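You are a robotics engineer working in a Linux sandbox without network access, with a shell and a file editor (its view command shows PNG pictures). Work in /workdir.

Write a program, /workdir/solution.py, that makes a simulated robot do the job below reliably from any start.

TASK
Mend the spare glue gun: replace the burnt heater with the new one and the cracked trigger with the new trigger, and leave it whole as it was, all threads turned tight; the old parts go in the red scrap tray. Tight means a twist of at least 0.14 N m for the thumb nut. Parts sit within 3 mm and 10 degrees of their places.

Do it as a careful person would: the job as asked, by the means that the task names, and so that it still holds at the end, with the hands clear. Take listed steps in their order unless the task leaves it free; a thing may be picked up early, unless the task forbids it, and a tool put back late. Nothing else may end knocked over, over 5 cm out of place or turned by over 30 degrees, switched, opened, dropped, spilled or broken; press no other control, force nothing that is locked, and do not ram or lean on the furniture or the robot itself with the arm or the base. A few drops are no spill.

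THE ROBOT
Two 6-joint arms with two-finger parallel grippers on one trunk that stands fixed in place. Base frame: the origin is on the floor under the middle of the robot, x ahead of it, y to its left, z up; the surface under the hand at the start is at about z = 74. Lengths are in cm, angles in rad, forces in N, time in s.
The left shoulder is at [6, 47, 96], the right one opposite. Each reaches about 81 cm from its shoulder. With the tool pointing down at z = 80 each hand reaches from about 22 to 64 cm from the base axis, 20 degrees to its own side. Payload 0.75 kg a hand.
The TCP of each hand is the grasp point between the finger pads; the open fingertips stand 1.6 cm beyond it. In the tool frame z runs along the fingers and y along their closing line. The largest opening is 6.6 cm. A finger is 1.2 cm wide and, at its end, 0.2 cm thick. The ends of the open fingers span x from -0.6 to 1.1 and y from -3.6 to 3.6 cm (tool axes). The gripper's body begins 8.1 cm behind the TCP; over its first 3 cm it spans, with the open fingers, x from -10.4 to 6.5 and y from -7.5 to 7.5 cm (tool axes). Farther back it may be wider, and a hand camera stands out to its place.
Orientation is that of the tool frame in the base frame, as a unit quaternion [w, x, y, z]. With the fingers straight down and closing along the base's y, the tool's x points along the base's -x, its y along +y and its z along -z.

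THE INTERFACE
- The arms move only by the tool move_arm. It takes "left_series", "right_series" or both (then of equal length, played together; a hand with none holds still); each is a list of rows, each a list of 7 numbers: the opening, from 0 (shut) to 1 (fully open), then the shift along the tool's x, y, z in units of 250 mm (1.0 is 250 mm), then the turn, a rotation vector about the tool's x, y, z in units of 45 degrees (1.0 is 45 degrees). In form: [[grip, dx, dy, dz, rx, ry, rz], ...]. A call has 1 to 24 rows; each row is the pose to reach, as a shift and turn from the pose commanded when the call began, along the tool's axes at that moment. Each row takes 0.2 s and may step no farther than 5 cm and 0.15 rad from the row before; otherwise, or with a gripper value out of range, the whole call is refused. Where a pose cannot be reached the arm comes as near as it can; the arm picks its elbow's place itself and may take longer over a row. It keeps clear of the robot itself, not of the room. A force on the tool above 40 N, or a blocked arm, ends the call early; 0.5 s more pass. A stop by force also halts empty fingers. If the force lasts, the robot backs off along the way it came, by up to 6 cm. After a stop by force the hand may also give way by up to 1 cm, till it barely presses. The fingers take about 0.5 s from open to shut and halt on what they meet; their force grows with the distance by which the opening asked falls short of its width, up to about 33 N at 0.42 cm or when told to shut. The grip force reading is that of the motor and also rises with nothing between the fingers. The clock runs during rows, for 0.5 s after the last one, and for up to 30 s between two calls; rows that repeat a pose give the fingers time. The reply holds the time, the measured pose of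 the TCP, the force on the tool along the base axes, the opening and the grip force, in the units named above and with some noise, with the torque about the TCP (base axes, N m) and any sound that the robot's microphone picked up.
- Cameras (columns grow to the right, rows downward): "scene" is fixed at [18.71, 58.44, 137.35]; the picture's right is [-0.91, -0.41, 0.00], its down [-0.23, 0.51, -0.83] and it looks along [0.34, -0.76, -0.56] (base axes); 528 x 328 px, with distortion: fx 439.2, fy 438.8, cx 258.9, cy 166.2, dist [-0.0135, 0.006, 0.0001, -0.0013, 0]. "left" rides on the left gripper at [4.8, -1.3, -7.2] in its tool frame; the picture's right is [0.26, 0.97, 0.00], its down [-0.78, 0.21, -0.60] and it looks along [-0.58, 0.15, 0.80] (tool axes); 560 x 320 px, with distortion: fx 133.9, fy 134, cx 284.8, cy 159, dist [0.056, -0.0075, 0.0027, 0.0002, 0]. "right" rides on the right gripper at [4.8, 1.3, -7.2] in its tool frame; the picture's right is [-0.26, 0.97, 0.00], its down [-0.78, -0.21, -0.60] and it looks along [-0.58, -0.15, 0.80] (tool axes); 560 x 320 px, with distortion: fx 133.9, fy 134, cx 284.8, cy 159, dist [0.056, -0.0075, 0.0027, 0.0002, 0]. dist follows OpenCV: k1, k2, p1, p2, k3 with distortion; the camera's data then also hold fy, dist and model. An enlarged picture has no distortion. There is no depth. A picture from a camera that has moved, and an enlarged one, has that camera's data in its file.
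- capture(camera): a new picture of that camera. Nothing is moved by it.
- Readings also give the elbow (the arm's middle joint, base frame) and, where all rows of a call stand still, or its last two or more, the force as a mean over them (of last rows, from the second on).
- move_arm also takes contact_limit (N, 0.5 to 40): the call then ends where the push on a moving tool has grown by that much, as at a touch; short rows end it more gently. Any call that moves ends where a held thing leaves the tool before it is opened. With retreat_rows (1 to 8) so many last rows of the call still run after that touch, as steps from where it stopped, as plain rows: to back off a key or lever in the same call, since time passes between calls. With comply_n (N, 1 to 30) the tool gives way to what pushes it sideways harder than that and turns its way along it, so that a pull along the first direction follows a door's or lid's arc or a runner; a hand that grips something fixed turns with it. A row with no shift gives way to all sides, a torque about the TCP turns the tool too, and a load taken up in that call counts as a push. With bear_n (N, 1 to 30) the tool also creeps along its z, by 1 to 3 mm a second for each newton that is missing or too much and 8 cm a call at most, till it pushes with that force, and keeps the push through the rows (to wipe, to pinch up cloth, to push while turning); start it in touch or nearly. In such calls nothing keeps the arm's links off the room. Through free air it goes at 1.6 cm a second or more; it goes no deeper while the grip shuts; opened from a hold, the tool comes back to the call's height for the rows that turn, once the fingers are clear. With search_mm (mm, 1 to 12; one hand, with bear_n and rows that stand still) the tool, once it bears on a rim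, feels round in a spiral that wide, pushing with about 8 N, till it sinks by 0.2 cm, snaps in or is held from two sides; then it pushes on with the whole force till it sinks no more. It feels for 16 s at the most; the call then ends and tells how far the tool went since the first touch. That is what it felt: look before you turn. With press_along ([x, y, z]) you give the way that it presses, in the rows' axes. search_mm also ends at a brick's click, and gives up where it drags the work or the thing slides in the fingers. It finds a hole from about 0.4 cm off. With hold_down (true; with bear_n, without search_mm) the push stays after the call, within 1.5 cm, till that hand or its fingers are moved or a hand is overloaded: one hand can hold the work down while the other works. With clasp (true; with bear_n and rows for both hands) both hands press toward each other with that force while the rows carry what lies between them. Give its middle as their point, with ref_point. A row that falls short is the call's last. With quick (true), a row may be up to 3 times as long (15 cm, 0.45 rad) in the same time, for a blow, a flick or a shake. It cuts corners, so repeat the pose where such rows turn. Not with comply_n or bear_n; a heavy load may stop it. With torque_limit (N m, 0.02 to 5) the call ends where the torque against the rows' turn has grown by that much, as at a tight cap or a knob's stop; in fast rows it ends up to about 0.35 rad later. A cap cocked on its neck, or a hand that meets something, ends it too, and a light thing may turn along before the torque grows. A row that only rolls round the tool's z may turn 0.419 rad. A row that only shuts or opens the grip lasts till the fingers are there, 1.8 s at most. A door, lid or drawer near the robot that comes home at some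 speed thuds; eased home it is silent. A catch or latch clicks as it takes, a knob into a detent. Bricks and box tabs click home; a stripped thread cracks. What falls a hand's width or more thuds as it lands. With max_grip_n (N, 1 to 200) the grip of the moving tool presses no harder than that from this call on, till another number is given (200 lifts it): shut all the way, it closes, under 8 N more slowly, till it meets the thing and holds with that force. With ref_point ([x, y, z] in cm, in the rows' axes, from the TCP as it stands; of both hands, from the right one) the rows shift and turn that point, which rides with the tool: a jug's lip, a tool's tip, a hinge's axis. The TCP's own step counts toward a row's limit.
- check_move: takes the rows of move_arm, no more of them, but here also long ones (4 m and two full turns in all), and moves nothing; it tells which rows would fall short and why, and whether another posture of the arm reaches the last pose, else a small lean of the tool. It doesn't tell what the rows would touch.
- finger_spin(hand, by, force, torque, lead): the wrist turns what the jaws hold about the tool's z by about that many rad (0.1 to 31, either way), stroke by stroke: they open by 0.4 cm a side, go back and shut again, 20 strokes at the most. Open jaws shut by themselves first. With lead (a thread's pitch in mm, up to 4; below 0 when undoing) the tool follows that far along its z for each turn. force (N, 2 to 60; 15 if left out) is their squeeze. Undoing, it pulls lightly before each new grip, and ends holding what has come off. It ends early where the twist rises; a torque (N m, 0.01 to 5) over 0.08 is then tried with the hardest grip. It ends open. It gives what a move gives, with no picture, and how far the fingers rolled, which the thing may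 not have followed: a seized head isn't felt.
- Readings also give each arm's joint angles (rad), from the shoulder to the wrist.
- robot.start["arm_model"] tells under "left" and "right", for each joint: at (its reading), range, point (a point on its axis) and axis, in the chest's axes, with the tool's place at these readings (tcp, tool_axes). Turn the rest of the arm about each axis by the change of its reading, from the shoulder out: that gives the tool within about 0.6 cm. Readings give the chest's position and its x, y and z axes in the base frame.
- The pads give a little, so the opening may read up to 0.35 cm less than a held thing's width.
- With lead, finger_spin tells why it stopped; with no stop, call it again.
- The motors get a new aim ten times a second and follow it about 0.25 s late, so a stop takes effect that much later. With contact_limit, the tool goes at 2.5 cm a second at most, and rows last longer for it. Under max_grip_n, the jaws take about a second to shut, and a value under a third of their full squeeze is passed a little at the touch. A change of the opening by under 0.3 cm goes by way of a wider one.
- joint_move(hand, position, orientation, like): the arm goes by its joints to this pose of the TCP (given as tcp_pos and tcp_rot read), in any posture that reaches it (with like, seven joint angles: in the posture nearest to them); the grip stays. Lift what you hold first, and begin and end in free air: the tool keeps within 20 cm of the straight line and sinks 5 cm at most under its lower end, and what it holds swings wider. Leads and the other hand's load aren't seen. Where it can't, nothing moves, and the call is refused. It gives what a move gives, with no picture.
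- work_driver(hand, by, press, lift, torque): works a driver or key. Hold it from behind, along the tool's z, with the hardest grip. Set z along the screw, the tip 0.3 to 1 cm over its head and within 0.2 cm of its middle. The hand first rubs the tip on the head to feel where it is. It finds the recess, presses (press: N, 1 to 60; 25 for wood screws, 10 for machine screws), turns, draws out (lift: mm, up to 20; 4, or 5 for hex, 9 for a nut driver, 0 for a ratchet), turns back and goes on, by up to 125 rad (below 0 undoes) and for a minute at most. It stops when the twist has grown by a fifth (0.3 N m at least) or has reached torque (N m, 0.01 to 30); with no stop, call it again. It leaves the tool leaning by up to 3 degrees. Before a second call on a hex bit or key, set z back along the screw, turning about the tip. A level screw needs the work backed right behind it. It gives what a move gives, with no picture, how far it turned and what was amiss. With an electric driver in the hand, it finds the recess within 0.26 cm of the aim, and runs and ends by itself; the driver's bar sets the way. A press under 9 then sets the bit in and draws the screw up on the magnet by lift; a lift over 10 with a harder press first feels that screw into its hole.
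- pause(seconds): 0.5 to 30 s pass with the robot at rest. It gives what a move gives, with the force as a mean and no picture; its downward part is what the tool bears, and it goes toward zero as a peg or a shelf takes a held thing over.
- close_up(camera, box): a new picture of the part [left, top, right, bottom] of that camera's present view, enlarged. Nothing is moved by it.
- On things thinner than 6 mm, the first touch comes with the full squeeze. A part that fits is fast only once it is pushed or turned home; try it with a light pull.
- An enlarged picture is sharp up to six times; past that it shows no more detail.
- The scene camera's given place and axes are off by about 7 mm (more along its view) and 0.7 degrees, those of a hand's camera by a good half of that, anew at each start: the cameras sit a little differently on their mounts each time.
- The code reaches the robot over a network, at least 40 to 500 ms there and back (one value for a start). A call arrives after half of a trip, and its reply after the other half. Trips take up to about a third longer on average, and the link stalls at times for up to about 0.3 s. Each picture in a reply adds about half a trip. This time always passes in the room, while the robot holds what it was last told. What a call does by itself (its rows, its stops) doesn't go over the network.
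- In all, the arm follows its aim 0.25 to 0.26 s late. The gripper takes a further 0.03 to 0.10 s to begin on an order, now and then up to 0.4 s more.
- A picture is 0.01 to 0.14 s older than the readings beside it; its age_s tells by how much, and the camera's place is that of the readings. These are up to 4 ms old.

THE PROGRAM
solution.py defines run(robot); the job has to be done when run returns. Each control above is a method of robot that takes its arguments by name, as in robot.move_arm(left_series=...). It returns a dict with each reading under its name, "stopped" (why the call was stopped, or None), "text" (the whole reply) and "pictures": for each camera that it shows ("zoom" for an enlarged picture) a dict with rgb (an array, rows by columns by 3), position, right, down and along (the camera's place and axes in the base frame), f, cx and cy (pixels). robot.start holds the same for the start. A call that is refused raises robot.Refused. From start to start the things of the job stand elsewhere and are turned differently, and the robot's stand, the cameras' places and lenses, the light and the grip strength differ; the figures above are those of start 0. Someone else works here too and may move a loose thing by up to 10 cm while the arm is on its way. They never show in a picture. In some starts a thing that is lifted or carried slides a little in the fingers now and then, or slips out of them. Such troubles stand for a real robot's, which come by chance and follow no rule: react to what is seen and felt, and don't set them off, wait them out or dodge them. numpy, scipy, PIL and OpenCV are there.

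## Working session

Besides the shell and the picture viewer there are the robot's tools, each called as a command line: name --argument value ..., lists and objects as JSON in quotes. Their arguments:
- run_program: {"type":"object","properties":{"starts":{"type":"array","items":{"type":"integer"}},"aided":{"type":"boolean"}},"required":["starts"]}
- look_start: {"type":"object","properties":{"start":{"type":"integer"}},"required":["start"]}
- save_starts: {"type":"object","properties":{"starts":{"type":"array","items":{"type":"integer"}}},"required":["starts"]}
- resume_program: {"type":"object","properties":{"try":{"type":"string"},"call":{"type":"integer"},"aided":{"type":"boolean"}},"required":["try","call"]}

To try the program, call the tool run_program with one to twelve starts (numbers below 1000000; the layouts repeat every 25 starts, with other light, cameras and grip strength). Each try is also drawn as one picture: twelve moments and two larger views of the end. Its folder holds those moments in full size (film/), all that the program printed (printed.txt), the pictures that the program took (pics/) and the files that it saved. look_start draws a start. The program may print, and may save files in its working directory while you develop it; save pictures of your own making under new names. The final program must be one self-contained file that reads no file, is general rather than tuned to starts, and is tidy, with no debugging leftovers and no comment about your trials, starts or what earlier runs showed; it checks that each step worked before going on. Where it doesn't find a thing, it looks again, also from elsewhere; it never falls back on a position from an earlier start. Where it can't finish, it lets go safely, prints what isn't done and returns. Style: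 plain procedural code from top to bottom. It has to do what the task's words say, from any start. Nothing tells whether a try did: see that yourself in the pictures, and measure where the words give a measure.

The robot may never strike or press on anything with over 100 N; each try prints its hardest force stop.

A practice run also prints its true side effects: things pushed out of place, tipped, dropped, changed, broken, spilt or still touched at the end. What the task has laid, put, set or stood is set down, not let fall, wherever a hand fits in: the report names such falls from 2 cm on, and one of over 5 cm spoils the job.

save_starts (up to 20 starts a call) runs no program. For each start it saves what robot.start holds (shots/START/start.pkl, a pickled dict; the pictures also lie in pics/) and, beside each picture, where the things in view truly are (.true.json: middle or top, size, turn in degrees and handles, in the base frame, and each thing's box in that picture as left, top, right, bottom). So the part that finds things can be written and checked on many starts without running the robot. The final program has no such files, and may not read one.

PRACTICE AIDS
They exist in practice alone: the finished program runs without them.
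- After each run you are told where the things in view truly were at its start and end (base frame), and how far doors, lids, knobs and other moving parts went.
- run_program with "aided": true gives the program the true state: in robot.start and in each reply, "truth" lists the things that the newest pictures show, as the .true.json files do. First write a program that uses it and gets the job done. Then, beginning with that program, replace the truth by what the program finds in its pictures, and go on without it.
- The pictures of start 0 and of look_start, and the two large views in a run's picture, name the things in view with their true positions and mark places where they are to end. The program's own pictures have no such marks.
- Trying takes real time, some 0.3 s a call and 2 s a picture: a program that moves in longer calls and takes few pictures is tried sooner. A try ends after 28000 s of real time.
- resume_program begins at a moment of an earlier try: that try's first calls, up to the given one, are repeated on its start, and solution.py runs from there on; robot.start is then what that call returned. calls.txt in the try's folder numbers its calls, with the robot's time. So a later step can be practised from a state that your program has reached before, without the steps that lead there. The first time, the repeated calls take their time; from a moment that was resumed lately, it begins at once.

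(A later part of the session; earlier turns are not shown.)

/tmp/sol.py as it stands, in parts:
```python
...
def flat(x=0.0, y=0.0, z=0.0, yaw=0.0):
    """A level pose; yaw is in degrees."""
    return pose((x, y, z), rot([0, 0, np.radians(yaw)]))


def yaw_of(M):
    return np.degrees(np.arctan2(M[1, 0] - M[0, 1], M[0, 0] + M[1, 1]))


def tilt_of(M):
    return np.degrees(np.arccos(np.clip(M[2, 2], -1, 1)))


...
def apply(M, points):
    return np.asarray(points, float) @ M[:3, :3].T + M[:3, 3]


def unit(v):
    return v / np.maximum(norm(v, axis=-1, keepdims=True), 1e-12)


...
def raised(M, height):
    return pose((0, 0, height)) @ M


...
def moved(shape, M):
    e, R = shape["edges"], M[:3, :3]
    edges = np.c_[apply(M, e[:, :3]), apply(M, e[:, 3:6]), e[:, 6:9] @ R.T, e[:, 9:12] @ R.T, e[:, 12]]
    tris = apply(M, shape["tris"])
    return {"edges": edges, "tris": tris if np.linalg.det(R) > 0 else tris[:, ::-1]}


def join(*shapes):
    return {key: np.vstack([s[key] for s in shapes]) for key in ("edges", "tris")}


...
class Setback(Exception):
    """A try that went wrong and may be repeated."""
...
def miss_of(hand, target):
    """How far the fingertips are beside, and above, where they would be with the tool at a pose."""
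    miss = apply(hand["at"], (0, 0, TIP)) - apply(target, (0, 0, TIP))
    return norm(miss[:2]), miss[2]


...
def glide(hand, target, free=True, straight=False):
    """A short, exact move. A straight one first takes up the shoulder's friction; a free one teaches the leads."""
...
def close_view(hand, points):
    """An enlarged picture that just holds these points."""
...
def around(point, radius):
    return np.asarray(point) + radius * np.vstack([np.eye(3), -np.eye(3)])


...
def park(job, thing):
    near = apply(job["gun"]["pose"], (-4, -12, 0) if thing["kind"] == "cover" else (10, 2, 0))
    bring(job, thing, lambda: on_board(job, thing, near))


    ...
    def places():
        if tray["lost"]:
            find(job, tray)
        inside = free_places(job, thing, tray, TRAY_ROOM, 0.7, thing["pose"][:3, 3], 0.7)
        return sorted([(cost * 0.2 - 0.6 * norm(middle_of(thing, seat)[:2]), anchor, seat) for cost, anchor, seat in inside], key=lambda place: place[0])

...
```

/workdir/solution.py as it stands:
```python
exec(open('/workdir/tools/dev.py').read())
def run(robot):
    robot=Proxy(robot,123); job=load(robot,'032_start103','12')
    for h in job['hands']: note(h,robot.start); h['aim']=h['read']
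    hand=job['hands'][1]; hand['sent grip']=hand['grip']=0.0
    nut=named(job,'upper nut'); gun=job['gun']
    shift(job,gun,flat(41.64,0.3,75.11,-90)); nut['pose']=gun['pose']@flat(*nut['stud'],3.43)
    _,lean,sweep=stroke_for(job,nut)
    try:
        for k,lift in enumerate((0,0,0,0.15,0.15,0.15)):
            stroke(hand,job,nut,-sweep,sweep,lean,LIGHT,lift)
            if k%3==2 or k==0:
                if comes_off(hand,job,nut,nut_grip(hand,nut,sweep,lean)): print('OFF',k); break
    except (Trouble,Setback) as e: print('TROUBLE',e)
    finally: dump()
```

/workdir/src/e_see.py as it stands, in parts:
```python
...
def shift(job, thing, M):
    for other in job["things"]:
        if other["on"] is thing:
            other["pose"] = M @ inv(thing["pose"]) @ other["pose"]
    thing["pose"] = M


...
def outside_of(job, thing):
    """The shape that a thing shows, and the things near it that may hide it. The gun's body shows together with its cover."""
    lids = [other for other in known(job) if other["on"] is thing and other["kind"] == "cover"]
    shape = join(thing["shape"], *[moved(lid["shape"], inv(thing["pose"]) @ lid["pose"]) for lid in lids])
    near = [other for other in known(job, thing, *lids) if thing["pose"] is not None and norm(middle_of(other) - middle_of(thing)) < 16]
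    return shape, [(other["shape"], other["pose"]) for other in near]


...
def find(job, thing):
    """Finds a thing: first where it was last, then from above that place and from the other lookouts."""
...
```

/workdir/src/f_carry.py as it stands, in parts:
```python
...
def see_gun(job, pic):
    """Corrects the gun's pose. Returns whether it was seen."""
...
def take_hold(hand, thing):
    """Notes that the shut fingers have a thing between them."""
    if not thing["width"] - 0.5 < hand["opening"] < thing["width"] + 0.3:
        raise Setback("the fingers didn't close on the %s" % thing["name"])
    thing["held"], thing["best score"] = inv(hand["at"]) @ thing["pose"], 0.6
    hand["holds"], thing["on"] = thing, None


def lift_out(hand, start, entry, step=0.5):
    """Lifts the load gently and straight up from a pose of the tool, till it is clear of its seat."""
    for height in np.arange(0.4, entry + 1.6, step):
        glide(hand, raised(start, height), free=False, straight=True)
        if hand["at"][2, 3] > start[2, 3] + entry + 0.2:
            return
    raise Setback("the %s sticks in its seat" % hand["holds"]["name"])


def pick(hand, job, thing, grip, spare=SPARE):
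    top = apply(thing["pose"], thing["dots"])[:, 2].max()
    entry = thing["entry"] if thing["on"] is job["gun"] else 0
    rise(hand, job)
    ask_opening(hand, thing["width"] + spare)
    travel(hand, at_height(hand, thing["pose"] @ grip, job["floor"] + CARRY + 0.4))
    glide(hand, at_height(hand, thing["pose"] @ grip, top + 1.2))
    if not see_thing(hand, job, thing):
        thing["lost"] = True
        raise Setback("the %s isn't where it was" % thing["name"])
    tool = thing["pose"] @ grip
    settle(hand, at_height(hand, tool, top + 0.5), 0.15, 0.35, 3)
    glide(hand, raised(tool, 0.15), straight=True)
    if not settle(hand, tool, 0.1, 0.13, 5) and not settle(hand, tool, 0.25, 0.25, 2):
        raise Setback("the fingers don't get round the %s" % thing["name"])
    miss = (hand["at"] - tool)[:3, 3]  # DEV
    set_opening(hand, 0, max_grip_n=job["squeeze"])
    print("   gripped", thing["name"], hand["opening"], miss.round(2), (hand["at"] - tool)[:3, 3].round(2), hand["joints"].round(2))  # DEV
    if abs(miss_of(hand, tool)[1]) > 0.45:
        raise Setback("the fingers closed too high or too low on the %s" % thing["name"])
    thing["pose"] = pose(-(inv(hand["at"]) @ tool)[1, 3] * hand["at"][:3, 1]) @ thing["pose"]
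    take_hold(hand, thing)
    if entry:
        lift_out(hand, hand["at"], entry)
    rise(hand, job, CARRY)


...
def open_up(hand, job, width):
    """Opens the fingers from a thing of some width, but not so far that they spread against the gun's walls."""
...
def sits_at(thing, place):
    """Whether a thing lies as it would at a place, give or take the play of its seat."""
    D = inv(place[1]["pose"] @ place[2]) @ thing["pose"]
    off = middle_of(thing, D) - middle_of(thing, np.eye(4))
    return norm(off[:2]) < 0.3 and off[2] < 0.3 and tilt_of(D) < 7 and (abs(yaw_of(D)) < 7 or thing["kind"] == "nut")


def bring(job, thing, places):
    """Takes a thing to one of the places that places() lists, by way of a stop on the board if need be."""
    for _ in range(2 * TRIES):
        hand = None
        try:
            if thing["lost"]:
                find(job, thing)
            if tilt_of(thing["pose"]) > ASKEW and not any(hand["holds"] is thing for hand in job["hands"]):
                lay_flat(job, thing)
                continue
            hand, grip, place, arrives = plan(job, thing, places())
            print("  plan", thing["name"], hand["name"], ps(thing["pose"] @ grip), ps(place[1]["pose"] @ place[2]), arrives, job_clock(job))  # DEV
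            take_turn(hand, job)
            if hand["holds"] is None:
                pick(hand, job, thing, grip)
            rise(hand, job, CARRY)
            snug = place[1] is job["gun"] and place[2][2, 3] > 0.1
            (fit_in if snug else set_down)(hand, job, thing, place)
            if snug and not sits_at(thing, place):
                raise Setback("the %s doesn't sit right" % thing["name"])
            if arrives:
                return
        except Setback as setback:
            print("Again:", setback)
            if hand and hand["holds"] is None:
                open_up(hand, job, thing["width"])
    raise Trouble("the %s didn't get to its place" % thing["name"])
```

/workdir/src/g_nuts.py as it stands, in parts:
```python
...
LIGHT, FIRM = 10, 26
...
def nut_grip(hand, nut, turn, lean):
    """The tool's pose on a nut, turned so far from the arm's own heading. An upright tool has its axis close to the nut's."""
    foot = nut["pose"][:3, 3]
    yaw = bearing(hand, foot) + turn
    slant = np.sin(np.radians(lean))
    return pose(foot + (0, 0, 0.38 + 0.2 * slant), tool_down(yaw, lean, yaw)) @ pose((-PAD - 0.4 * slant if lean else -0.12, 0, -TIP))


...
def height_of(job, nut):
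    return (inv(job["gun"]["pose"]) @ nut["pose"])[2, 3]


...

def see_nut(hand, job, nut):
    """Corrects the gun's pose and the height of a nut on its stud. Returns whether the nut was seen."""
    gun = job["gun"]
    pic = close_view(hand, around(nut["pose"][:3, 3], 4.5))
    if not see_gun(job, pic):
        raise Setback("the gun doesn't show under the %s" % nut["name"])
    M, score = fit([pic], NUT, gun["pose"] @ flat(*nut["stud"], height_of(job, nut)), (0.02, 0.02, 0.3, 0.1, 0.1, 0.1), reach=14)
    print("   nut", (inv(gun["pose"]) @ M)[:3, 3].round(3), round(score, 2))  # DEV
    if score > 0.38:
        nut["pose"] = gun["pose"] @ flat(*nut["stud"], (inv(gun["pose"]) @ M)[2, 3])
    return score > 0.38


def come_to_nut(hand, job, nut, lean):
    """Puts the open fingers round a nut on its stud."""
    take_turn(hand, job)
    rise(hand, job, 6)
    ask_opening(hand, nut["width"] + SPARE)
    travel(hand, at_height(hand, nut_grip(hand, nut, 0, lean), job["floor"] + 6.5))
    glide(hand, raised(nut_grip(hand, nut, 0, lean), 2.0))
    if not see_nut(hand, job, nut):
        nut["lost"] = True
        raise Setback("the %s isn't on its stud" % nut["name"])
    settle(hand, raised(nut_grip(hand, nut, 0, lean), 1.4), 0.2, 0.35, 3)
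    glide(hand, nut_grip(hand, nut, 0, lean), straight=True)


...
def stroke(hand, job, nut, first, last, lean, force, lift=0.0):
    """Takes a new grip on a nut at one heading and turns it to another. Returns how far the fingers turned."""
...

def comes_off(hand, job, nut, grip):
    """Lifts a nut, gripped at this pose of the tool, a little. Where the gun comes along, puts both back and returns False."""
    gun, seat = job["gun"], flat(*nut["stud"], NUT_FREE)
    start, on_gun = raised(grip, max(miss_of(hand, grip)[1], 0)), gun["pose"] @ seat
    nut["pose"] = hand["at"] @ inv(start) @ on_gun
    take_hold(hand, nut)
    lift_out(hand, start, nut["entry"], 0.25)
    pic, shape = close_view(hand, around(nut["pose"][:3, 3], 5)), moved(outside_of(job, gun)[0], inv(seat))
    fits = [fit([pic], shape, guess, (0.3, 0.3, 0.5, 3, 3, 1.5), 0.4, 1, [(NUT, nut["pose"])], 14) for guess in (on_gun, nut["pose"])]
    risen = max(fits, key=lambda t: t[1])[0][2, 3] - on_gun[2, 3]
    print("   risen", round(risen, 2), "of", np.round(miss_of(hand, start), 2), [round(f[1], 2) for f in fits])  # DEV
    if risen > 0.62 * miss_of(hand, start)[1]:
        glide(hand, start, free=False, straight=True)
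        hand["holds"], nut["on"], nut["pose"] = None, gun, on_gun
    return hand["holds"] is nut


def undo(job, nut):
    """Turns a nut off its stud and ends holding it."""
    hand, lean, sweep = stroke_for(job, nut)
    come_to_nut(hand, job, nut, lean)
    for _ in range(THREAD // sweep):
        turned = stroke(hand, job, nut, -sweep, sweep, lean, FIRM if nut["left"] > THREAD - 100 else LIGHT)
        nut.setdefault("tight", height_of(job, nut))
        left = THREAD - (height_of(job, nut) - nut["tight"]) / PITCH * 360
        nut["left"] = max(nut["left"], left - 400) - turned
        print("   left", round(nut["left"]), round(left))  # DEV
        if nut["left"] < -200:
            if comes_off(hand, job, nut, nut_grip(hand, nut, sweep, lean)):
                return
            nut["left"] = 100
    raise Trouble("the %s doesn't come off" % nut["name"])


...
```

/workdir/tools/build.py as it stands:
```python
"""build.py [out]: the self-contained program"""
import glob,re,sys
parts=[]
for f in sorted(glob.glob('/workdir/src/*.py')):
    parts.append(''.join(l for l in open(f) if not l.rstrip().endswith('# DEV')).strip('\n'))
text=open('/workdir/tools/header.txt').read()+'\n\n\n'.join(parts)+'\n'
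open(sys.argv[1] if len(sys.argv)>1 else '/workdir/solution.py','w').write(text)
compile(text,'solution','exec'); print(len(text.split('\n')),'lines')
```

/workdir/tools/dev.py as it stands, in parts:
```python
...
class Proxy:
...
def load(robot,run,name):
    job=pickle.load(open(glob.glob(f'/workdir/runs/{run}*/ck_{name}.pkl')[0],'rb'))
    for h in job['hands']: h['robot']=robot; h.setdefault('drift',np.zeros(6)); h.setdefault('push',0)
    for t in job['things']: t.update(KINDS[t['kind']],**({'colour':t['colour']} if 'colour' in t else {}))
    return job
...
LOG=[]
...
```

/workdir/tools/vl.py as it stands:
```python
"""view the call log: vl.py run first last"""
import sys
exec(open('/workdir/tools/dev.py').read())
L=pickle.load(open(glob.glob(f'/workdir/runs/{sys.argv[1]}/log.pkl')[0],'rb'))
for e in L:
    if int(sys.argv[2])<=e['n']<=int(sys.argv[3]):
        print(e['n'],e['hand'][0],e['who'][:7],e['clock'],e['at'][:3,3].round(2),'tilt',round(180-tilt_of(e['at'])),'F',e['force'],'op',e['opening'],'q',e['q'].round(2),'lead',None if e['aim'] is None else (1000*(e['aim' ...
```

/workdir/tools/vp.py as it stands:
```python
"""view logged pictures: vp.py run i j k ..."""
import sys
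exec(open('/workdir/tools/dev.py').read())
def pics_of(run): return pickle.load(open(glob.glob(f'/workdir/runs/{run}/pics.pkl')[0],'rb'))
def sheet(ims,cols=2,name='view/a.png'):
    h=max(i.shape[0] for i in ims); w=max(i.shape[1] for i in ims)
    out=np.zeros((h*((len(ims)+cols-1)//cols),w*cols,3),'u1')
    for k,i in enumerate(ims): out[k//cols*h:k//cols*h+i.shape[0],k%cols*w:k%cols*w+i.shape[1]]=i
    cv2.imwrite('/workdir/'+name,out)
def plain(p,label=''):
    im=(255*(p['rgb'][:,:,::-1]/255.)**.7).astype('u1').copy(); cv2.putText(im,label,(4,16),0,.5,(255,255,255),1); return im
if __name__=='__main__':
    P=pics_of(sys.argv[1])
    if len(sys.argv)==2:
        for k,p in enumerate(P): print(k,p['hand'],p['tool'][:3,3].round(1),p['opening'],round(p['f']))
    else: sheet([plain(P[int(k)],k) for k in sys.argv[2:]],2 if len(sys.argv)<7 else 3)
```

```bash
cd /workdir && python3 - <<'E'
s=open('solution.py').read()
a=s.index('        for k,lift'); b=s.index('    except')
s=s[:a]+'''        for k,lift in enumerate((0.2,0.2,0.2)):
            stroke(hand,job,nut,-sweep,sweep,lean,FIRM,lift); print(LOG[-1]['moment'],LOG[-1]['force'])
            if miss_of(hand,nut_grip(hand,nut,sweep,lean))[1]>0.3 or k==2:
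                if comes_off(hand,job,nut,nut_grip(hand,nut,sweep,lean)): print('OFF',k); break
'''+s[b:]
open('solution.py','w').write(s)
E
python3 tools/vp.py 033_start103 0 1 4 5; python3 tools/vl.py 033_start103 0 999 | cut -c1-120
```

```text
123 l run 340.5 [ 35.82  42.05 101.29] tilt 3 F [-0.1, 0.6, -1.1] op 6.59 q [ 0.15 -0.2   1.95  0.02  1.35  0.15] lead [
123 r run 340.5 [47.86 -0.51 81.15] tilt 25 F [-0.1, 0.7, 1.7] op 1.78 q [ 0.72  1.08  0.7   0.35  1.18 -1.32] lead [-13
124 r play 345.8 [47.92 -0.33 81.65] tilt 25 F [-4.2, -6.4, 0.3] op 3.32 q [ 0.96  1.1   0.63 -0.49  1.24  1.25] lead [ 
126 r aim_joi 347.9 [47.54 -0.45 80.38] tilt 25 F [5.9, 8.3, -2.0] op 3.32 q [ 0.97  1.09  0.69 -0.5   1.19  1.28] lead 
127 r aim_joi 349.0 [47.59 -0.43 80.77] tilt 25 F [0.1, -0.2, -2.1] op 3.32 q [ 0.97  1.09  0.69 -0.5   1.2   1.28] lead
128 r play 355.8 [48.02 -0.92 80.56] tilt 25 F [-5.3, -5.1, -0.5] op 1.79 q [ 0.71  1.09  0.7   0.35  1.19 -1.31] lead [
129 r aim_joi 356.9 [47.99 -0.87 80.8 ] tilt 25 F [-2.6, -3.0, -3.3] op 1.79 q [ 0.71  1.09  0.69  0.35  1.2  -1.31] lea
130 r aim_joi 358.1 [47.95 -0.83 80.68] tilt 25 F [7.2, 6.6, -2.4] op 1.79 q [ 0.71  1.09  0.69  0.35  1.19 -1.31] lead 
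131 r aim_joi 359.4 [47.95 -0.8  80.96] tilt 24 F [5.2, 3.8, -3.6] op 1.79 q [ 0.71  1.09  0.68  0.34  1.2  -1.31] lead 
132 r aim_joi 360.6 [47.91 -0.81 81.01] tilt 24 F [7.1, 5.7, -4.6] op 1.79 q [ 0.71  1.09  0.68  0.35  1.21 -1.31] lead 
133 r aim_joi 361.7 [47.82 -0.8  81.32] tilt 24 F [3.7, 4.3, -5.4] op 1.79 q [ 0.71  1.08  0.67  0.34  1.22 -1.3 ] lead 
135 r aim_joi 363.6 [47.84 -0.87 81.17] tilt 24 F [1.5, 1.4, -1.9] op 1.79 q [ 0.71  1.08  0.69  0.35  1.21 -1.31] lead 
136 r aim_joi 364.9 [48.04 -0.94 80.53] tilt 24 F [-0.7, -0.4, 1.1] op 1.79 q [ 0.71  1.09  0.69  0.35  1.2  -1.31] lead
137 r play 370.3 [47.15 -0.38 80.61] tilt 24 F [-1.3, -1.0, 0.9] op 3.33 q [ 0.97  1.08  0.7  -0.48  1.19  1.28] lead [ 
139 r aim_joi 372.2 [47.51 -0.35 80.65] tilt 25 F [-3.7, -6.3, 0.9] op 3.33 q [ 0.97  1.09  0.69 -0.49  1.19  1.28] lead
140 r play 378.9 [48.12 -0.97 80.41] tilt 25 F [-5.3, -3.8, -0.2] op 1.81 q [ 0.71  1.1   0.67  0.35  1.2  -1.31] lead [
141 r play 384.1 [47.08 -0.45 80.47] tilt 24 F [-2.5, -5.4, 0.6] op 3.3 q [ 0.97  1.07  0.73 -0.49  1.17  1.28] lead [  
143 r aim_joi 386.1 [47.63 -0.31 80.63] tilt 25 F [-4.8, -5.8, 0.8] op 3.3 q [ 0.97  1.1   0.67 -0.49  1.2   1.26] lead 
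144 r play 392.7 [48.06 -0.91 80.37] tilt 24 F [-5.7, -6.1, -0.4] op 1.79 q [ 0.71  1.1   0.68  0.34  1.2  -1.3 ] lead [
145 r aim_joi 393.8 [48.08 -0.95 80.35] tilt 24 F [3.5, 3.6, 0.3] op 1.79 q [ 0.71  1.1   0.68  0.33  1.2  -1.3 ] lead [
146 r aim_joi 395.0 [48.08 -0.83 80.55] tilt 24 F [4.3, 4.2, -1.9] op 1.8 q [ 0.71  1.1   0.68  0.34  1.2  -1.3 ] lead [
147 r aim_joi 396.1 [47.96 -0.73 80.94] tilt 24 F [3.9, 3.6, -1.6] op 1.79 q [ 0.71  1.09  0.67  0.34  1.21 -1.31] lead 
148 r aim_joi 397.3 [47.98 -0.7  81.14] tilt 24 F [5.4, 5.0, -4.1] op 1.79 q [ 0.71  1.09  0.66  0.34  1.22 -1.3 ] lead 
149 r aim_joi 398.5 [47.85 -0.87 81.22] tilt 24 F [2.9, 1.6, -4.3] op 1.8 q [ 0.71  1.09  0.67  0.34  1.22 -1.3 ] lead [
150 r aim_joi 399.7 [47.95 -0.8  81.57] tilt 24 F [2.1, 2.3, -4.1] op 1.79 q [ 0.71  1.09  0.66  0.34  1.23 -1.3 ] lead 
152 r aim_joi 401.6 [48.06 -0.91 81.58] tilt 24 F [-1.9, -1.7, 0.2] op 1.79 q [ 0.71  1.09  0.66  0.34  1.23 -1.3 ] lead
153 r aim_joi 402.8 [48.07 -0.78 80.98] tilt 25 F [-1.7, -2.4, 9.0] op 1.86 q [ 0.71  1.09  0.68  0.35  1.2  -1.31] lead
154 r play 407.9 [47.35 -0.41 81.05] tilt 25 F [-3.9, -6.7, 0.4] op 3.28 q [ 0.97  1.07  0.71 -0.5   1.19  1.27] lead [ 
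```

View /workdir/view/a.png

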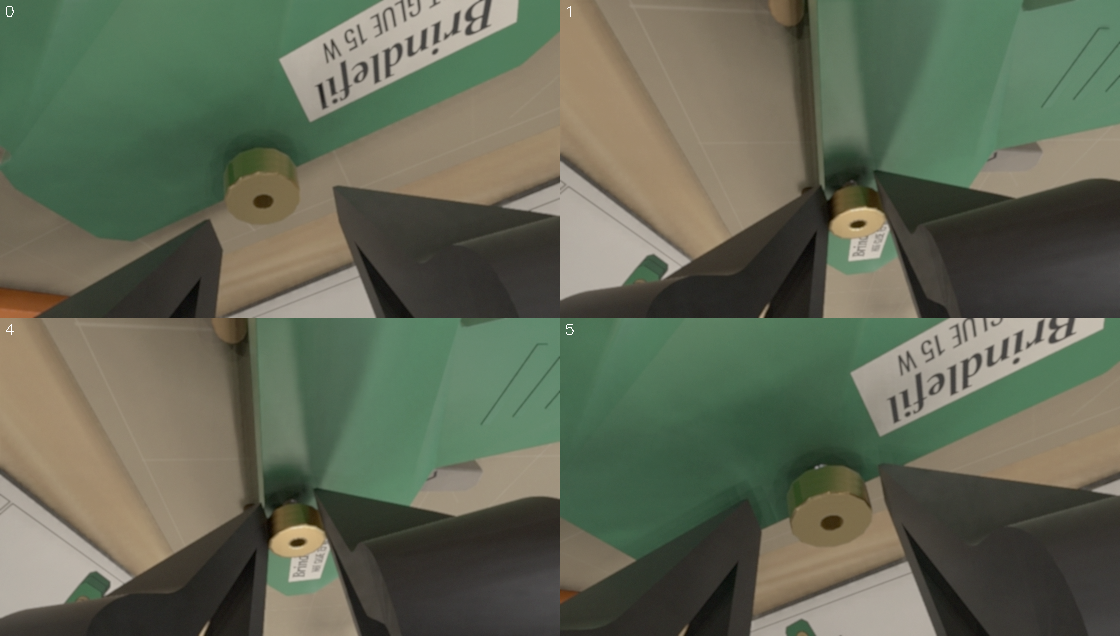

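resume_program --try "032_start103" --call 123

```text
start 103: the program ran to its end; ended at 393 s after 24 calls; force stops 0; side effects: gun nut0 is still touched; picture: runs/034_start103/film.png
truly, at the start (base frame, cm): new heater middle [31.4, -11.2, 76.2], turned 89.0 degrees; new trigger middle [53.2, -18.2, 76.2], turned 135.0 degrees; glue gun cover middle [43.2, -0.7, 77.3], turned -90.0 degrees; thumb nut middle [49.4, -1.5, 78.7], turned -90.0 degrees; thumb nut middle [38.8, -6.2, 78.7], turned -90.0 degrees; burnt heater middle [48.2, 4.4, 76.5], turned -90.0 degrees; cracked trigger middle [43.2, -1.6, 76.4], turned -90.0 degrees; red scrap tray top [33.5, -28.5, 75.6], turned 90.0 degrees; red scrap tray middle [33.5, -28.5, 76.4], turned -90.0 degrees; beige project board middle [40.5, 0.0, 75.0], turned -90.0 degrees; glue gun body middle [43.2, -0.8, 77.1], turned -90.0 degrees; glue gun leaflet middle [71.9, 3.8, 87.3], turned -82.0 degrees
truly, at the end (base frame, cm): new heater middle [31.4, -11.2, 76.2], turned 89.0 degrees; new trigger middle [53.2, -18.2, 76.2], turned 135.0 degrees; glue gun cover middle [43.4, -0.7, 78.1], turned -91.0 degrees; thumb nut middle [49.5, -1.6, 80.0], turned 43.0 degrees; thumb nut middle [38.9, -6.1, 79.4], turned -91.0 degrees; burnt heater middle [48.5, 4.4, 77.4], turned -91.0 degrees; cracked trigger middle [43.4, -1.6, 77.2], turned -91.0 degrees; red scrap tray top [33.5, -28.5, 75.6], turned 90.0 degrees; glue gun body middle [43.4, -0.7, 77.9], turned -91.0 degrees; beige project board middle [40.5, 0.0, 75.0], turned -90.0 degrees; glue gun leaflet middle [71.9, 3.8, 87.3], turned -82.0 degrees; red scrap tray middle [33.5, -28.5, 76.4], turned -90.0 degrees
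   gun [41.64  0.31 75.11] rv[  0.1   0.1 -89.9] 0.91
   nut [0.774 6.142 3.429] 0.58
   stroke [0.05 0.11] [0.35 0.24] 1.76 0.2 354.7
[0.07, -0.14, -0.09] [-4.5, -4.4, 0.2]
   gun [41.68  0.37 75.07] rv[  0.1   0.1 -89.8] 0.91
   nut [0.761 6.142 3.438] 0.52
   stroke [ 0.07 -0.14] [0.18 0.27] 1.78 1.6 368.4
[0.05, -0.05, -0.06] [-3.7, -4.0, 1.6]
   gun [41.71  0.36 75.1 ] rv[  0.1   0.1 -89.1] 0.9
   nut [0.77  6.143 3.431] 0.54
   stroke [ 0.07 -0.08] [ 0.07 -0.07] 1.81 0.6 382.2
[-0.05, -0.06, -0.03] [-1.8, -1.7, 0.6]
   risen 1.31 of [0.11 0.87] [0.5, 0.94]
```

```bash
cd /workdir && python3 - <<'E'
s=open('solution.py').read()
a=s.index('        for k,lift'); b=s.index('    except')
s=s[:a]+'''        for k in range(2): stroke(hand,job,nut,sweep,-sweep,lean,LIGHT); print(LOG[-1]['moment'],LOG[-1]['force'])
        for k in range(3): stroke(hand,job,nut,-sweep,sweep,lean,LIGHT); print(LOG[-1]['moment'],LOG[-1]['force'])
        print(comes_off(hand,job,nut,nut_grip(hand,nut,sweep,lean)))
'''+s[b:]
open('solution.py','w').write(s)
E
```

```text
(no output)
```

resume_program --try "032_start103" --call 123

```text
start 103: the program ran to its end; ended at 412 s after 30 calls; force stops 0; side effects: gun nut0 is still touched; picture: runs/035_start103/film.png
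truly, at the start (base frame, cm): new heater middle [31.4, -11.2, 76.2], turned 89.0 degrees; new trigger middle [53.2, -18.2, 76.2], turned 135.0 degrees; glue gun cover middle [43.2, -0.7, 77.3], turned -90.0 degrees; thumb nut middle [49.4, -1.5, 78.7], turned -90.0 degrees; thumb nut middle [38.8, -6.2, 78.7], turned -90.0 degrees; burnt heater middle [48.2, 4.4, 76.5], turned -90.0 degrees; cracked trigger middle [43.2, -1.6, 76.4], turned -90.0 degrees; red scrap tray top [33.5, -28.5, 75.6], turned 90.0 degrees; red scrap tray middle [33.5, -28.5, 76.4], turned -90.0 degrees; beige project board middle [40.5, 0.0, 75.0], turned -90.0 degrees; glue gun body middle [43.2, -0.8, 77.1], turned -90.0 degrees; glue gun leaflet middle [71.9, 3.8, 87.3], turned -82.0 degrees
truly, at the end (base frame, cm): new heater middle [31.4, -11.2, 76.2], turned 89.0 degrees; new trigger middle [53.2, -18.2, 76.2], turned 135.0 degrees; glue gun cover middle [43.2, -0.8, 77.3], turned -90.0 degrees; thumb nut middle [49.3, -1.8, 80.2], turned 130.0 degrees; thumb nut middle [38.7, -6.3, 78.7], turned -90.0 degrees; burnt heater middle [48.2, 4.3, 76.5], turned -90.0 degrees; cracked trigger middle [43.1, -1.7, 76.4], turned -91.0 degrees; red scrap tray top [33.5, -28.5, 75.6], turned 90.0 degrees; glue gun body middle [43.2, -0.8, 77.1], turned -90.0 degrees; beige project board middle [40.5, 0.0, 75.0], turned -90.0 degrees; glue gun leaflet middle [71.9, 3.8, 87.3], turned -82.0 degrees; red scrap tray middle [33.5, -28.5, 76.4], turned -90.0 degrees
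   gun [41.7   0.54 75.26] rv[  0.1   0.  -89.2] 0.72
   nut [0.758 6.142 3.335] 0.65
   stroke [ 0.05 -0.1 ] [ 0.27 -0.45] 1.84 -0.9 351.0
[0.09, -0.08, 0.06] [-4.6, -7.7, -0.9]
   gun [41.72  0.55 75.37] rv[  0.1  -0.  -89.7] 0.7
   nut [0.752 6.135 3.329] 0.63
   stroke [0.05 0.16] [ 0.17 -0.32] 1.9 0.5 366.6
[0.17, -0.02, 0.07] [-3.4, -8.0, 0.5]
   gun [41.59  0.47 75.21] rv[ -0.1   0.1 -89.8] 0.81
   nut [0.751 6.15  3.331] 0.55
   stroke [0.11 0.29] [0.25 0.09] 1.83 -0.3 379.0
[0.05, -0.2, -0.05] [-3.7, -3.1, -0.3]
   gun [41.67  0.34 75.1 ] rv[  0.1   0.1 -90.6] 0.92
   nut [0.768 6.144 3.4  ] 0.54
   stroke [0.05 0.11] [0.17 0.26] 1.93 1.9 393.5
[0.12, -0.2, -0.07] [-4.4, -1.9, 1.9]
   gun [41.66  0.33 75.13] rv[  0.1   0.1 -90.3] 0.92
   nut [0.771 6.142 3.434] 0.56
   stroke [ 0.1  -0.17] [ 0.08 -0.18] 1.81 -0.5 406.8
[0.06, -0.14, -0.03] [-5.1, -4.0, -0.5]
   risen 0.38 of [0.12 0.75] [0.93, 0.93]
True
```

```bash
cd /workdir && python3 - <<'E'
s=open('solution.py').read().replace('Proxy(robot,123)','Proxy(robot,118)')
a=s.index('        for k in range(2)'); b=s.index('    except')
s=s[:a]+'''        for k in range(2): stroke(hand,job,nut,-sweep,sweep,lean,LIGHT); print(LOG[-1]['moment'],LOG[-1]['force'])
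        print(comes_off(hand,job,nut,nut_grip(hand,nut,sweep,lean)))
'''+s[b:]
open('solution.py','w').write(s)
E
```

```text
(no output)
```

resume_program --try "032_start103" --call 118

```text
start 103: the program ran to its end; ended at 366 s after 12 calls; force stops 0; side effects: gun nut0 is still touched; picture: runs/036_start103/film.png
truly, at the start (base frame, cm): new heater middle [31.4, -11.2, 76.2], turned 89.0 degrees; new trigger middle [53.2, -18.2, 76.2], turned 135.0 degrees; glue gun cover middle [43.2, -0.7, 77.3], turned -90.0 degrees; thumb nut middle [49.4, -1.5, 78.7], turned -90.0 degrees; thumb nut middle [38.8, -6.2, 78.7], turned -90.0 degrees; burnt heater middle [48.2, 4.4, 76.5], turned -90.0 degrees; cracked trigger middle [43.2, -1.6, 76.4], turned -90.0 degrees; red scrap tray top [33.5, -28.5, 75.6], turned 90.0 degrees; red scrap tray middle [33.5, -28.5, 76.4], turned -90.0 degrees; beige project board middle [40.5, 0.0, 75.0], turned -90.0 degrees; glue gun body middle [43.2, -0.8, 77.1], turned -90.0 degrees; glue gun leaflet middle [71.9, 3.8, 87.3], turned -82.0 degrees
truly, at the end (base frame, cm): new heater middle [31.4, -11.2, 76.2], turned 89.0 degrees; new trigger middle [53.2, -18.2, 76.2], turned 135.0 degrees; glue gun cover middle [43.2, -0.8, 77.3], turned -90.0 degrees; thumb nut middle [49.4, -1.7, 80.2], turned -94.0 degrees; thumb nut middle [38.7, -6.3, 78.7], turned -90.0 degrees; burnt heater middle [48.1, 4.3, 76.5], turned -90.0 degrees; cracked trigger middle [43.1, -1.7, 76.4], turned -90.0 degrees; red scrap tray top [33.5, -28.5, 75.6], turned 90.0 degrees; glue gun body middle [43.2, -0.8, 77.1], turned -90.0 degrees; beige project board middle [40.5, 0.0, 75.0], turned -90.0 degrees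; glue gun leaflet middle [71.9, 3.8, 87.3], turned -82.0 degrees; red scrap tray middle [33.5, -28.5, 76.4], turned -90.0 degrees
   gun [41.65  0.33 75.1 ] rv[  0.1   0.1 -89.9] 0.89
   nut [0.794 6.133 3.441] 0.53
   stroke [ 0.06 -0.1 ] [0.11 0.03] 1.9 -0.1 349.7
[0.06, -0.16, -0.06] [-3.9, -2.8, -0.1]
   gun [41.66  0.3  75.09] rv[  0.1   0.1 -89.9] 0.92
   nut [0.782 6.136 3.428] 0.54
   stroke [0.13 0.15] [0.1  0.16] 1.81 0.9 361.9
[0.04, -0.18, -0.06] [-5.4, -3.7, 0.9]
   risen 0.34 of [0.16 0.83] [0.94, 0.91]
True
```

```bash
cd /workdir && python3 - <<'E'
p='src/g_nuts.py'; s=open(p).read()
a=s.index('def comes_off'); b=s.index('def undo')
s=s[:a]+'''def comes_off(hand, job, nut, grip):
    """Lifts a nut, gripped at this pose of the tool, little by little. Where the gun comes along, puts both back and returns False."""
    gun, seat = job["gun"], flat(*nut["stud"], NUT_FREE)
    start, view = raised(grip, max(miss_of(hand, grip)[1], 0)), around(nut["pose"][:3, 3], 5)
    see_gun(job, close_view(hand, view))
    on_gun, shape = gun["pose"] @ seat, moved(outside_of(job, gun)[0], inv(seat))
    nut["pose"] = hand["at"] @ inv(start) @ on_gun
    take_hold(hand, nut)
    for height in np.arange(0.45, 2, 0.25):
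        glide(hand, raised(start, height), free=False, straight=True)
        lift = miss_of(hand, start)[1]
        if lift > 0.35:
            pic = close_view(hand, view)
            fits = [fit([pic], shape, guess, (0.3, 0.3, 0.5, 3, 3, 1.5), 0.4, 1, [(NUT, nut["pose"])], 14) for guess in (on_gun, nut["pose"])]
            risen = max(fits, key=lambda t: t[1])[0][2, 3] - on_gun[2, 3]
            print("   risen", round(risen, 2), "of", np.round(miss_of(hand, start), 2), [round(f[1], 2) for f in fits])  # DEV
            if risen > 0.55 * lift:
                break
            if lift > 0.7:
                return True
    glide(hand, grip, free=False, straight=True)
    hand["holds"], nut["on"], nut["pose"] = None, gun, on_gun
    return False


'''+s[b:]
s=s.replace('''                return
            nut["left"] = 100
''','''                return
            nut["left"] = 100 - sum(stroke(hand, job, nut, sweep, -sweep, lean, LIGHT) for _ in range(110 // sweep + 1))
''')
s=s.replace('''    """Turns a nut off its stud and ends holding it."""''','''    """Turns a nut off its stud and ends holding it. One that still clings is turned in a little and out again."""''')
open(p,'w').write(s)
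p='src/f_carry.py'; s=open(p).read()
s=s.replace('''def lift_out(hand, start, entry, step=0.5):
    """Lifts the load gently and straight up from a pose of the tool, till it is clear of its seat."""
    for height in np.arange(0.4, entry + 1.6, step):''','''def lift_out(hand, entry):
    """Lifts the load straight up and gently, till it is clear of its seat."""
    start = hand["at"]
    for height in np.arange(0.4, entry + 1.6, 0.5):''')
s=s.replace('lift_out(hand, hand["at"], ','lift_out(hand, ')
s=s.replace('''                find(job, thing)
            if tilt_of(thing["pose"]) > ASKEW''','''                find(job, thing)
                if thing["kind"] == "nut" and any(sits_at(thing, place) for place in places()[:1]):
                    return
            if tilt_of(thing["pose"]) > ASKEW''')
open(p,'w').write(s)
s=open('solution.py').read().replace('Proxy(robot,118)','Proxy(robot,123)')
a=s.index('        for k in range(2)'); b=s.index('    except')
s=s[:a]+'''        open_up(hand,job,2.0); nut['left']=-100; nut['tight']=2.898; undo(job,nut); park(job,nut)
'''+s[b:]
open('solution.py','w').write(s)
E
for r in 104 113 134; do grep -A14 "plan .* nut.* 78\.[4-9]" runs/032_start$r/printed.txt | grep "lower \[\|gun" | cut -c1-150; echo; done
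```

```text
   gun [44.01 -5.65 75.29] rv[ -0.    0.  -90.1] 0.58
   gun [43.99 -5.65 75.31] rv[ -0.1   0.  -90.1] 0.58
   lower [ 0.04 -0.01  0.01] ([0.04, -0.0, 0.35], 1.3) ([0.03, -0.0, 0.14], 5.4)
   gun [44.04 -5.7  75.31] rv[ -0.1   0.  -89.9] 0.55
   lower [-0.01 -0.   -0.09] ([-0.05, -0.08, 0.22], 2.2) ([0.04, -0.0, 0.17], 8.1)
   gun [44.03 -5.73 75.32] rv[ -0.1   0.  -90. ] 0.57
   lower [-0.01  0.02  0.19] ([0.02, -0.09, 0.15], 1.5) ([0.04, 0.03, 0.04], 3.6) ([-0.05, 0.03, -0.27], 6.7)
   gun [43.94 -5.74 75.21] rv[ -0.1  -0.  -89.8] 0.51
   gun [43.98 -5.8  75.17] rv[ -0.    0.  -91.7] 0.62
   gun [43.96 -5.76 75.19] rv[ -0.1  -0.  -91.6] 0.65
   lower [0.04 0.05 0.02] ([0.07, 0.04, 0.46], 0.3) ([0.03, 0.01, 0.11], 2.3) ([0.07, 0.03, -0.15], 11.0)
   gun [43.98 -5.7  75.16] rv[ -0.   0. -91.] 0.73
   gun [43.97 -5.76 75.21] rv[ -0.1   0.  -91.3] 0.74
   gun [43.97 -5.77 75.17] rv[  0.    0.  -91.4] 0.98

   gun [43.38  0.2  75.23] rv[  0.   -0.  -89.3] 0.74
   gun [43.37  0.17 75.24] rv[ -0.   -0.  -89.2] 0.78
   lower [-0.    0.01 -0.03] ([-0.03, -0.02, 0.28], 0.7) ([-0.0, 0.0, 0.04], 1.2) ([0.05, 0.05, -0.13], 5.6)
   gun [43.39  0.33 75.22] rv[ -0.    0.  -88.7] 0.73
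   gun [43.47  0.35 75.26] rv[  0.    0.1 -89.4] 0.8
   gun [43.47  0.34 75.44] rv[  0.2   0.  -88.7] 0.86
   gun [43.42  0.09 75.2 ] rv[  0.   -0.  -90.7] 0.74
   gun [43.48  0.05 75.19] rv[ -0.    0.  -90.8] 0.75
   lower [-0.02 -0.01 -0.06] ([0.11, 0.06, 0.37], 0.7) ([0.09, 0.05, 0.21], 5.1)
   gun [43.44  0.1  75.15] rv[ -0.    0.  -90.8] 0.74
   lower [-0.06  0.   -0.11] ([0.0, -0.02, 0.32], 2.2) ([0.05, 0.03, 0.31], 5.1)
   gun [43.46  0.09 75.17] rv[ -0.    0.  -90.8] 0.77
   lower [-0.02 -0.01 -0.07] ([0.01, 0.01, 0.31], 1.9) ([0.1, -0.04, 0.15], 6.2)

   gun [39.23  8.46 75.2 ] rv[  0.    0.  -44.9] 0.84
   gun [39.25  8.48 75.2 ] rv[  0.1   0.1 -45. ] 0.82
   lower [0.   0.04 0.02] ([-0.0, 0.06, 0.2], 0.1) ([-0.0, 0.11, -0.11], 4.0) ([0.07, -0.01, -0.11], 7.0)
   gun [39.21  8.4  75.19] rv[  0.    0.  -45.5] 0.84
   gun [39.24  8.45 75.31] rv[  0.   -0.  -45.1] 0.78
   gun [39.31  8.42 75.29] rv[  0.    0.  -45.2] 0.85
   gun [39.04  8.74 75.13] rv[  0.    0.1 -46.7] 0.73
   gun [39.06  8.74 75.12] rv[  0.    0.1 -46.7] 0.71
   lower [-0.07 -0.06  0.03] ([0.01, 0.06, 0.04], 0.1) ([0.12, 0.01, -0.0], 4.7) ([0.18, -0.09, -0.03], 9.1)
   gun [38.73  8.64 75.13] rv[ -0.   -0.  -45.5] 0.52
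   lower [-0.37 -0.2  -0.12] ([-0.31, -0.11, 0.16], 1.0) ([-0.23, -0.17, 0.11], 6.6)
   gun [39.08  8.65 75.13] rv[  0.    0.1 -45.9] 0.69
   lower [ 0.    0.01 -0.01] ([-0.01, 0.06, 0.06], 0.3) ([0.01, 0.04, -0.01], 1.4) ([0.08, -0.03, -0.09], 13.1)
   gun [39.05  8.63 75.11] rv[  0.    0.1 -45.9] 0.68
```

resume_program --try "032_start103" --call 123

```text
start 103: the program ran to its end; ended at 487 s after 71 calls; force stops 0; side effects: none; picture: runs/037_start103/film.png
truly, at the start (base frame, cm): new heater middle [31.4, -11.2, 76.2], turned 89.0 degrees; new trigger middle [53.2, -18.2, 76.2], turned 135.0 degrees; glue gun cover middle [43.2, -0.7, 77.3], turned -90.0 degrees; thumb nut middle [49.4, -1.5, 78.7], turned -90.0 degrees; thumb nut middle [38.8, -6.2, 78.7], turned -90.0 degrees; burnt heater middle [48.2, 4.4, 76.5], turned -90.0 degrees; cracked trigger middle [43.2, -1.6, 76.4], turned -90.0 degrees; red scrap tray top [33.5, -28.5, 75.6], turned 90.0 degrees; red scrap tray middle [33.5, -28.5, 76.4], turned -90.0 degrees; beige project board middle [40.5, 0.0, 75.0], turned -90.0 degrees; glue gun body middle [43.2, -0.8, 77.1], turned -90.0 degrees; glue gun leaflet middle [71.9, 3.8, 87.3], turned -82.0 degrees
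truly, at the end (base frame, cm): new heater middle [31.4, -11.2, 76.2], turned 89.0 degrees; new trigger middle [53.2, -18.2, 76.2], turned 135.0 degrees; stick feeder middle [48.1, -5.1, 76.5], turned -90.0 degrees; glue gun cover middle [43.2, -0.8, 77.3], turned -90.0 degrees; thumb nut middle [44.6, -11.8, 75.8], turned 71.0 degrees; thumb nut middle [38.7, -6.2, 78.7], turned -90.0 degrees; burnt heater middle [48.2, 4.3, 76.5], turned -90.0 degrees; cracked trigger middle [43.1, -1.7, 76.4], turned -91.0 degrees; red scrap tray top [33.5, -28.5, 75.6], turned 90.0 degrees; glue gun body middle [43.2, -0.8, 77.1], turned -90.0 degrees; beige project board middle [40.5, 0.0, 75.0], turned -90.0 degrees; red scrap tray middle [33.5, -28.5, 76.4], turned -90.0 degrees; glue gun leaflet middle [71.9, 3.8, 87.3], turned -82.0 degrees
   gun [41.65  0.35 75.27] rv[ -0.   0. -90.] 0.8
   nut [0.759 6.161 3.395] 0.54
   gun [41.62  0.29 75.12] rv[  0.1   0.2 -90. ] 0.91
   nut [0.768 6.14  3.423] 0.55
   stroke [ 0.09 -0.12] [ 0.32 -0.2 ] 1.82 0.4 364.6
   left -220 -202
   gun [41.7   1.04 75.16] rv[  0.    0.  -88.7] 0.65
   risen 0.75 of [0.13 0.66] [0.62, 0.7]
   gun [41.73  1.04 75.16] rv[ -0.    0.  -89.3] 0.66
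   nut [0.752 6.13  3.25 ] 0.39
   stroke [0.04 0.02] [ 0.91 -0.03] 1.81 0.2 383.6
   gun [41.79  0.75 75.26] rv[  0.1   0.1 -88.4] 0.68
   nut [0.764 6.111 3.312] 0.59
   stroke [ 0.03 -0.05] [ 0.39 -0.58] 1.91 0.4 399.4
   gun [41.69  0.51 75.11] rv[  0.1   0.2 -89.1] 0.91
   nut [0.772 6.142 3.369] 0.59
   stroke [ 0.02 -0.06] [ 0.1 -0.1] 1.79 0.4 410.7
   left 221 39
   gun [41.68  0.38 75.09] rv[  0.1   0.1 -89.9] 0.89
   nut [0.765 6.144 3.407] 0.55
   stroke [ 0.1  -0.11] [0.07 0.24] 1.89 2.1 424.9
   left 101 -132
   gun [41.65  0.26 75.13] rv[  0.1   0.1 -89.9] 0.91
   nut [0.767 6.144 3.437] 0.54
   stroke [ 0.05 -0.12] [0.08 0.08] 1.95 0.2 438.4
   left -19 -266
   gun [41.63  0.3  75.09] rv[  0.1   0.1 -89.9] 0.9
   nut [0.784 6.134 3.442] 0.55
   stroke [ 0.12 -0.19] [0.22 0.17] 1.84 1.7 451.6
   left -140 -287
   gun [41.74  0.32 75.1 ] rv[  0.1   0.1 -89.3] 0.9
   nut [0.785 6.138 3.427] 0.54
   stroke [ 0.13 -0.04] [0.08 0.34] 1.83 1.3 466.0
   left -260 -220
   gun [41.69  0.65 75.19] rv[  0.1   0.  -89.2] 0.76
   risen 0.2 of [0.2  0.83] [0.86, 0.63]
  plan upper nut right [48.13 -0.67 81.83] rv[-131.5   95.7   28.8] [ 43.09 -10.52  75.17] rv[  0.1   0.  -59.2] True 470.2
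   load [0.12 0.02 0.03] rv[-0.2  0.1 -0.2] 0.56 loose [ 0.14  0.04 -0.18] rv[-0.4  0.4  1.6] 0.6
   lower [ 0.09 -0.08  0.04] ([0.05, 0.02, 0.2], 1.1) ([0.07, 0.1, 0.06], 5.8)
   see upper nut [11.13  1.31  0.05] rv[ 0.2 -0.1 24. ] 0.49 level [0.03 0.01 0.03] 0.5 loose [0.04 0.02 0.04] rv[ 0.9 -0.5 -1.9] 0.51
```

```bash
cd /workdir && cat > tools/t_nut.py <<'E'
__name__='t'; exec(open('/workdir/tools/vp.py').read())
shape=join(BODY,moved(COVER,flat(z=1.3)))
for d in sys.argv[1:]:
    P=pickle.load(open(f'runs/{d}/pics.pkl','rb'))
    ck=f'runs/{d}/ck_12.pkl'; job=pickle.load(open(ck if os.path.exists(ck) else 'runs/032_start103/ck_12.pkl','rb'))
    G=G0=job['gun']['pose']; h=[2.92,2.92] if os.path.exists(ck) else [3.4,2.92]; rows=[]
    for k,p in enumerate(P):
        tip=apply(inv(G0)@p['tool'],(0,0,TIP)); i=np.argmin(norm(STUDS-tip[:2],axis=1)); stud=STUDS[i]
        if not(3.1<p['opening']<3.45 and norm(stud-tip[:2])<1.3 and 3<tip[2]<6.5): continue
        oth=[(NUT,G@flat(*stud,h[i]))]
        G=flat(*G[:3,3],yaw_of(G))
        A,sa=fit([p],shape,G,IN_PLACE,0.4,1,oth)
        if sa<SEEN: A,sa=fit([p],shape,G,IN_PLACE,2,8,oth)
        Na,na=max([fit([p],NUT,A@flat(*stud,z),(0.02,0.02,0.3,0.1,0.1,0.1),reach=14) for z in (2.92,3.2,3.42)],key=lambda t:t[1])
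        ha=(inv(A)@Na)[2,3]
        if na>0.38: h[i]=ha
        seat=flat(*stud,h[i]); sh=moved(shape,inv(seat))
        B,sb=fit([p],join(sh,NUT),A@seat,(0.3,0.3,0.1,1.5,1.5,1),0.8,1,reach=14)
        Nb,nb=fit([p],NUT,B,(0.02,0.02,0.3,0.1,0.1,0.1),reach=14)
        F,nf=max([fit([p],NUT,X,(0.3,0.3,0.02,1,1,0.1),0.5,0,reach=14) for X in (Na,Nb)],key=lambda t:t[1])
        cam=p['pose'][:3,3]; top=lambda M:apply(M,(0,0,1.1)); ray=unit(top(F)-cam); off=lambda M:norm(np.cross(top(M)-cam,ray))
        a=A@flat(*stud,ha); b=B@flat(z=(inv(B)@Nb)[2,3])
        rows.append((sa,sb,na,nb,off(a),off(b),norm((a-b)[:3,3])))
        if rows[-1][-1]>0.2 or na<0.42 or nb<0.42: print(d,k,i,'A %.2f nut %.2f h %.3f off %.2f'%(sa,na,ha,off(a)),a[:3,3].round(2),'| B %.2f nut %.2f h %.3f off %.2f'%(sb,nb,h[i]+(inv(B)@Nb)[2,3],off(b)),b[:3,3].round(2),'tilt %.1f'%tilt_of(B))
        if sa>SEEN: G=A
    R=np.array(rows); print(d,len(R),'mean',R.mean(0).round(2),'min',R.min(0).round(2),'max',R.max(0).round(2))
E
python3 tools/t_nut.py 037_start103 035_start103 & python3 tools/t_nut.py 032_start113 032_start104; wait
```

```text
037_start103 4 0 A 0.69 nut 0.39 h 3.258 off 0.15 [47.9   0.36 78.4 ] | B 0.74 nut 0.68 h 3.260 off 0.00 [47.86 -0.22 78.75] tilt 1.0
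037_start103 8 mean [0.86 0.77 0.53 0.57 0.06 0.02 0.1 ] min [0.69 0.72 0.39 0.54 0.02 0.   0.01] max [0.91 0.81 0.58 0.68 0.15 0.04 0.68]
035_start103 5 mean [0.82 0.76 0.59 0.58 0.03 0.02 0.07] min [0.73 0.7  0.54 0.54 0.02 0.01 0.02] max [0.92 0.81 0.67 0.66 0.05 0.03 0.14]
032_start113 118 0 A 0.61 nut 0.18 h 2.751 off 0.28 [49.41 -0.49 78.16] | B 0.58 nut 0.52 h 2.929 off 0.02 [49.58 -0.7  78.18] tilt 0.4
032_start113 71 mean [0.84 0.76 0.65 0.67 0.03 0.02 0.03] min [0.54 0.58 0.18 0.52 0.   0.   0.  ] max [0.98 0.86 0.77 0.77 0.28 0.06 0.27]
032_start104 52 mean [0.78 0.72 0.64 0.65 0.03 0.01 0.03] min [0.55 0.56 0.52 0.53 0.   0.   0.  ] max [0.99 0.81 0.77 0.76 0.07 0.04 0.11]
```

```bash
cd /workdir && python3 - <<'E'
p='src/g_nuts.py'; s=open(p).read()
a=s.index('def see_nut'); b=s.index('def come_to_nut')
s=s[:a]+'''def see_nut(hand, job, nut):
    """Corrects the gun's pose and the height of a nut on its stud. Returns whether the nut was seen."""
    gun, seat = job["gun"], flat(*nut["stud"], height_of(job, nut))
    pic = close_view(hand, around(nut["pose"][:3, 3], 4.5))
    if not see_gun(job, pic):
        raise Setback("the gun doesn't show under the %s" % nut["name"])
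    both = fit([pic], join(NUT, moved(outside_of(job, gun)[0], inv(seat))), gun["pose"] @ seat, (0.3, 0.3, 0.1, 1.5, 1.5, 1), 0.8, 1, reach=14)[0]
    M, score = fit([pic], NUT, both, (0.02, 0.02, 0.3, 0.1, 0.1, 0.1), reach=14)
    if score > 0.38:
        shift(job, gun, flat(*both[:3, 3], yaw_of(both)) @ inv(seat))
        nut["pose"] = raised(gun["pose"] @ seat, (inv(both) @ M)[2, 3])
    print("   nut", nut["pose"][:3, 3].round(2), round(height_of(job, nut), 3), round(score, 2))  # DEV
    return score > 0.38


'''+s[b:]
open(p,'w').write(s)
E
printf "exec(open('/workdir/tools/dev.py').read())\nrun=full\n" > solution.py; python3 tools/build.py view/s.py
```

```text
1837 lines
```

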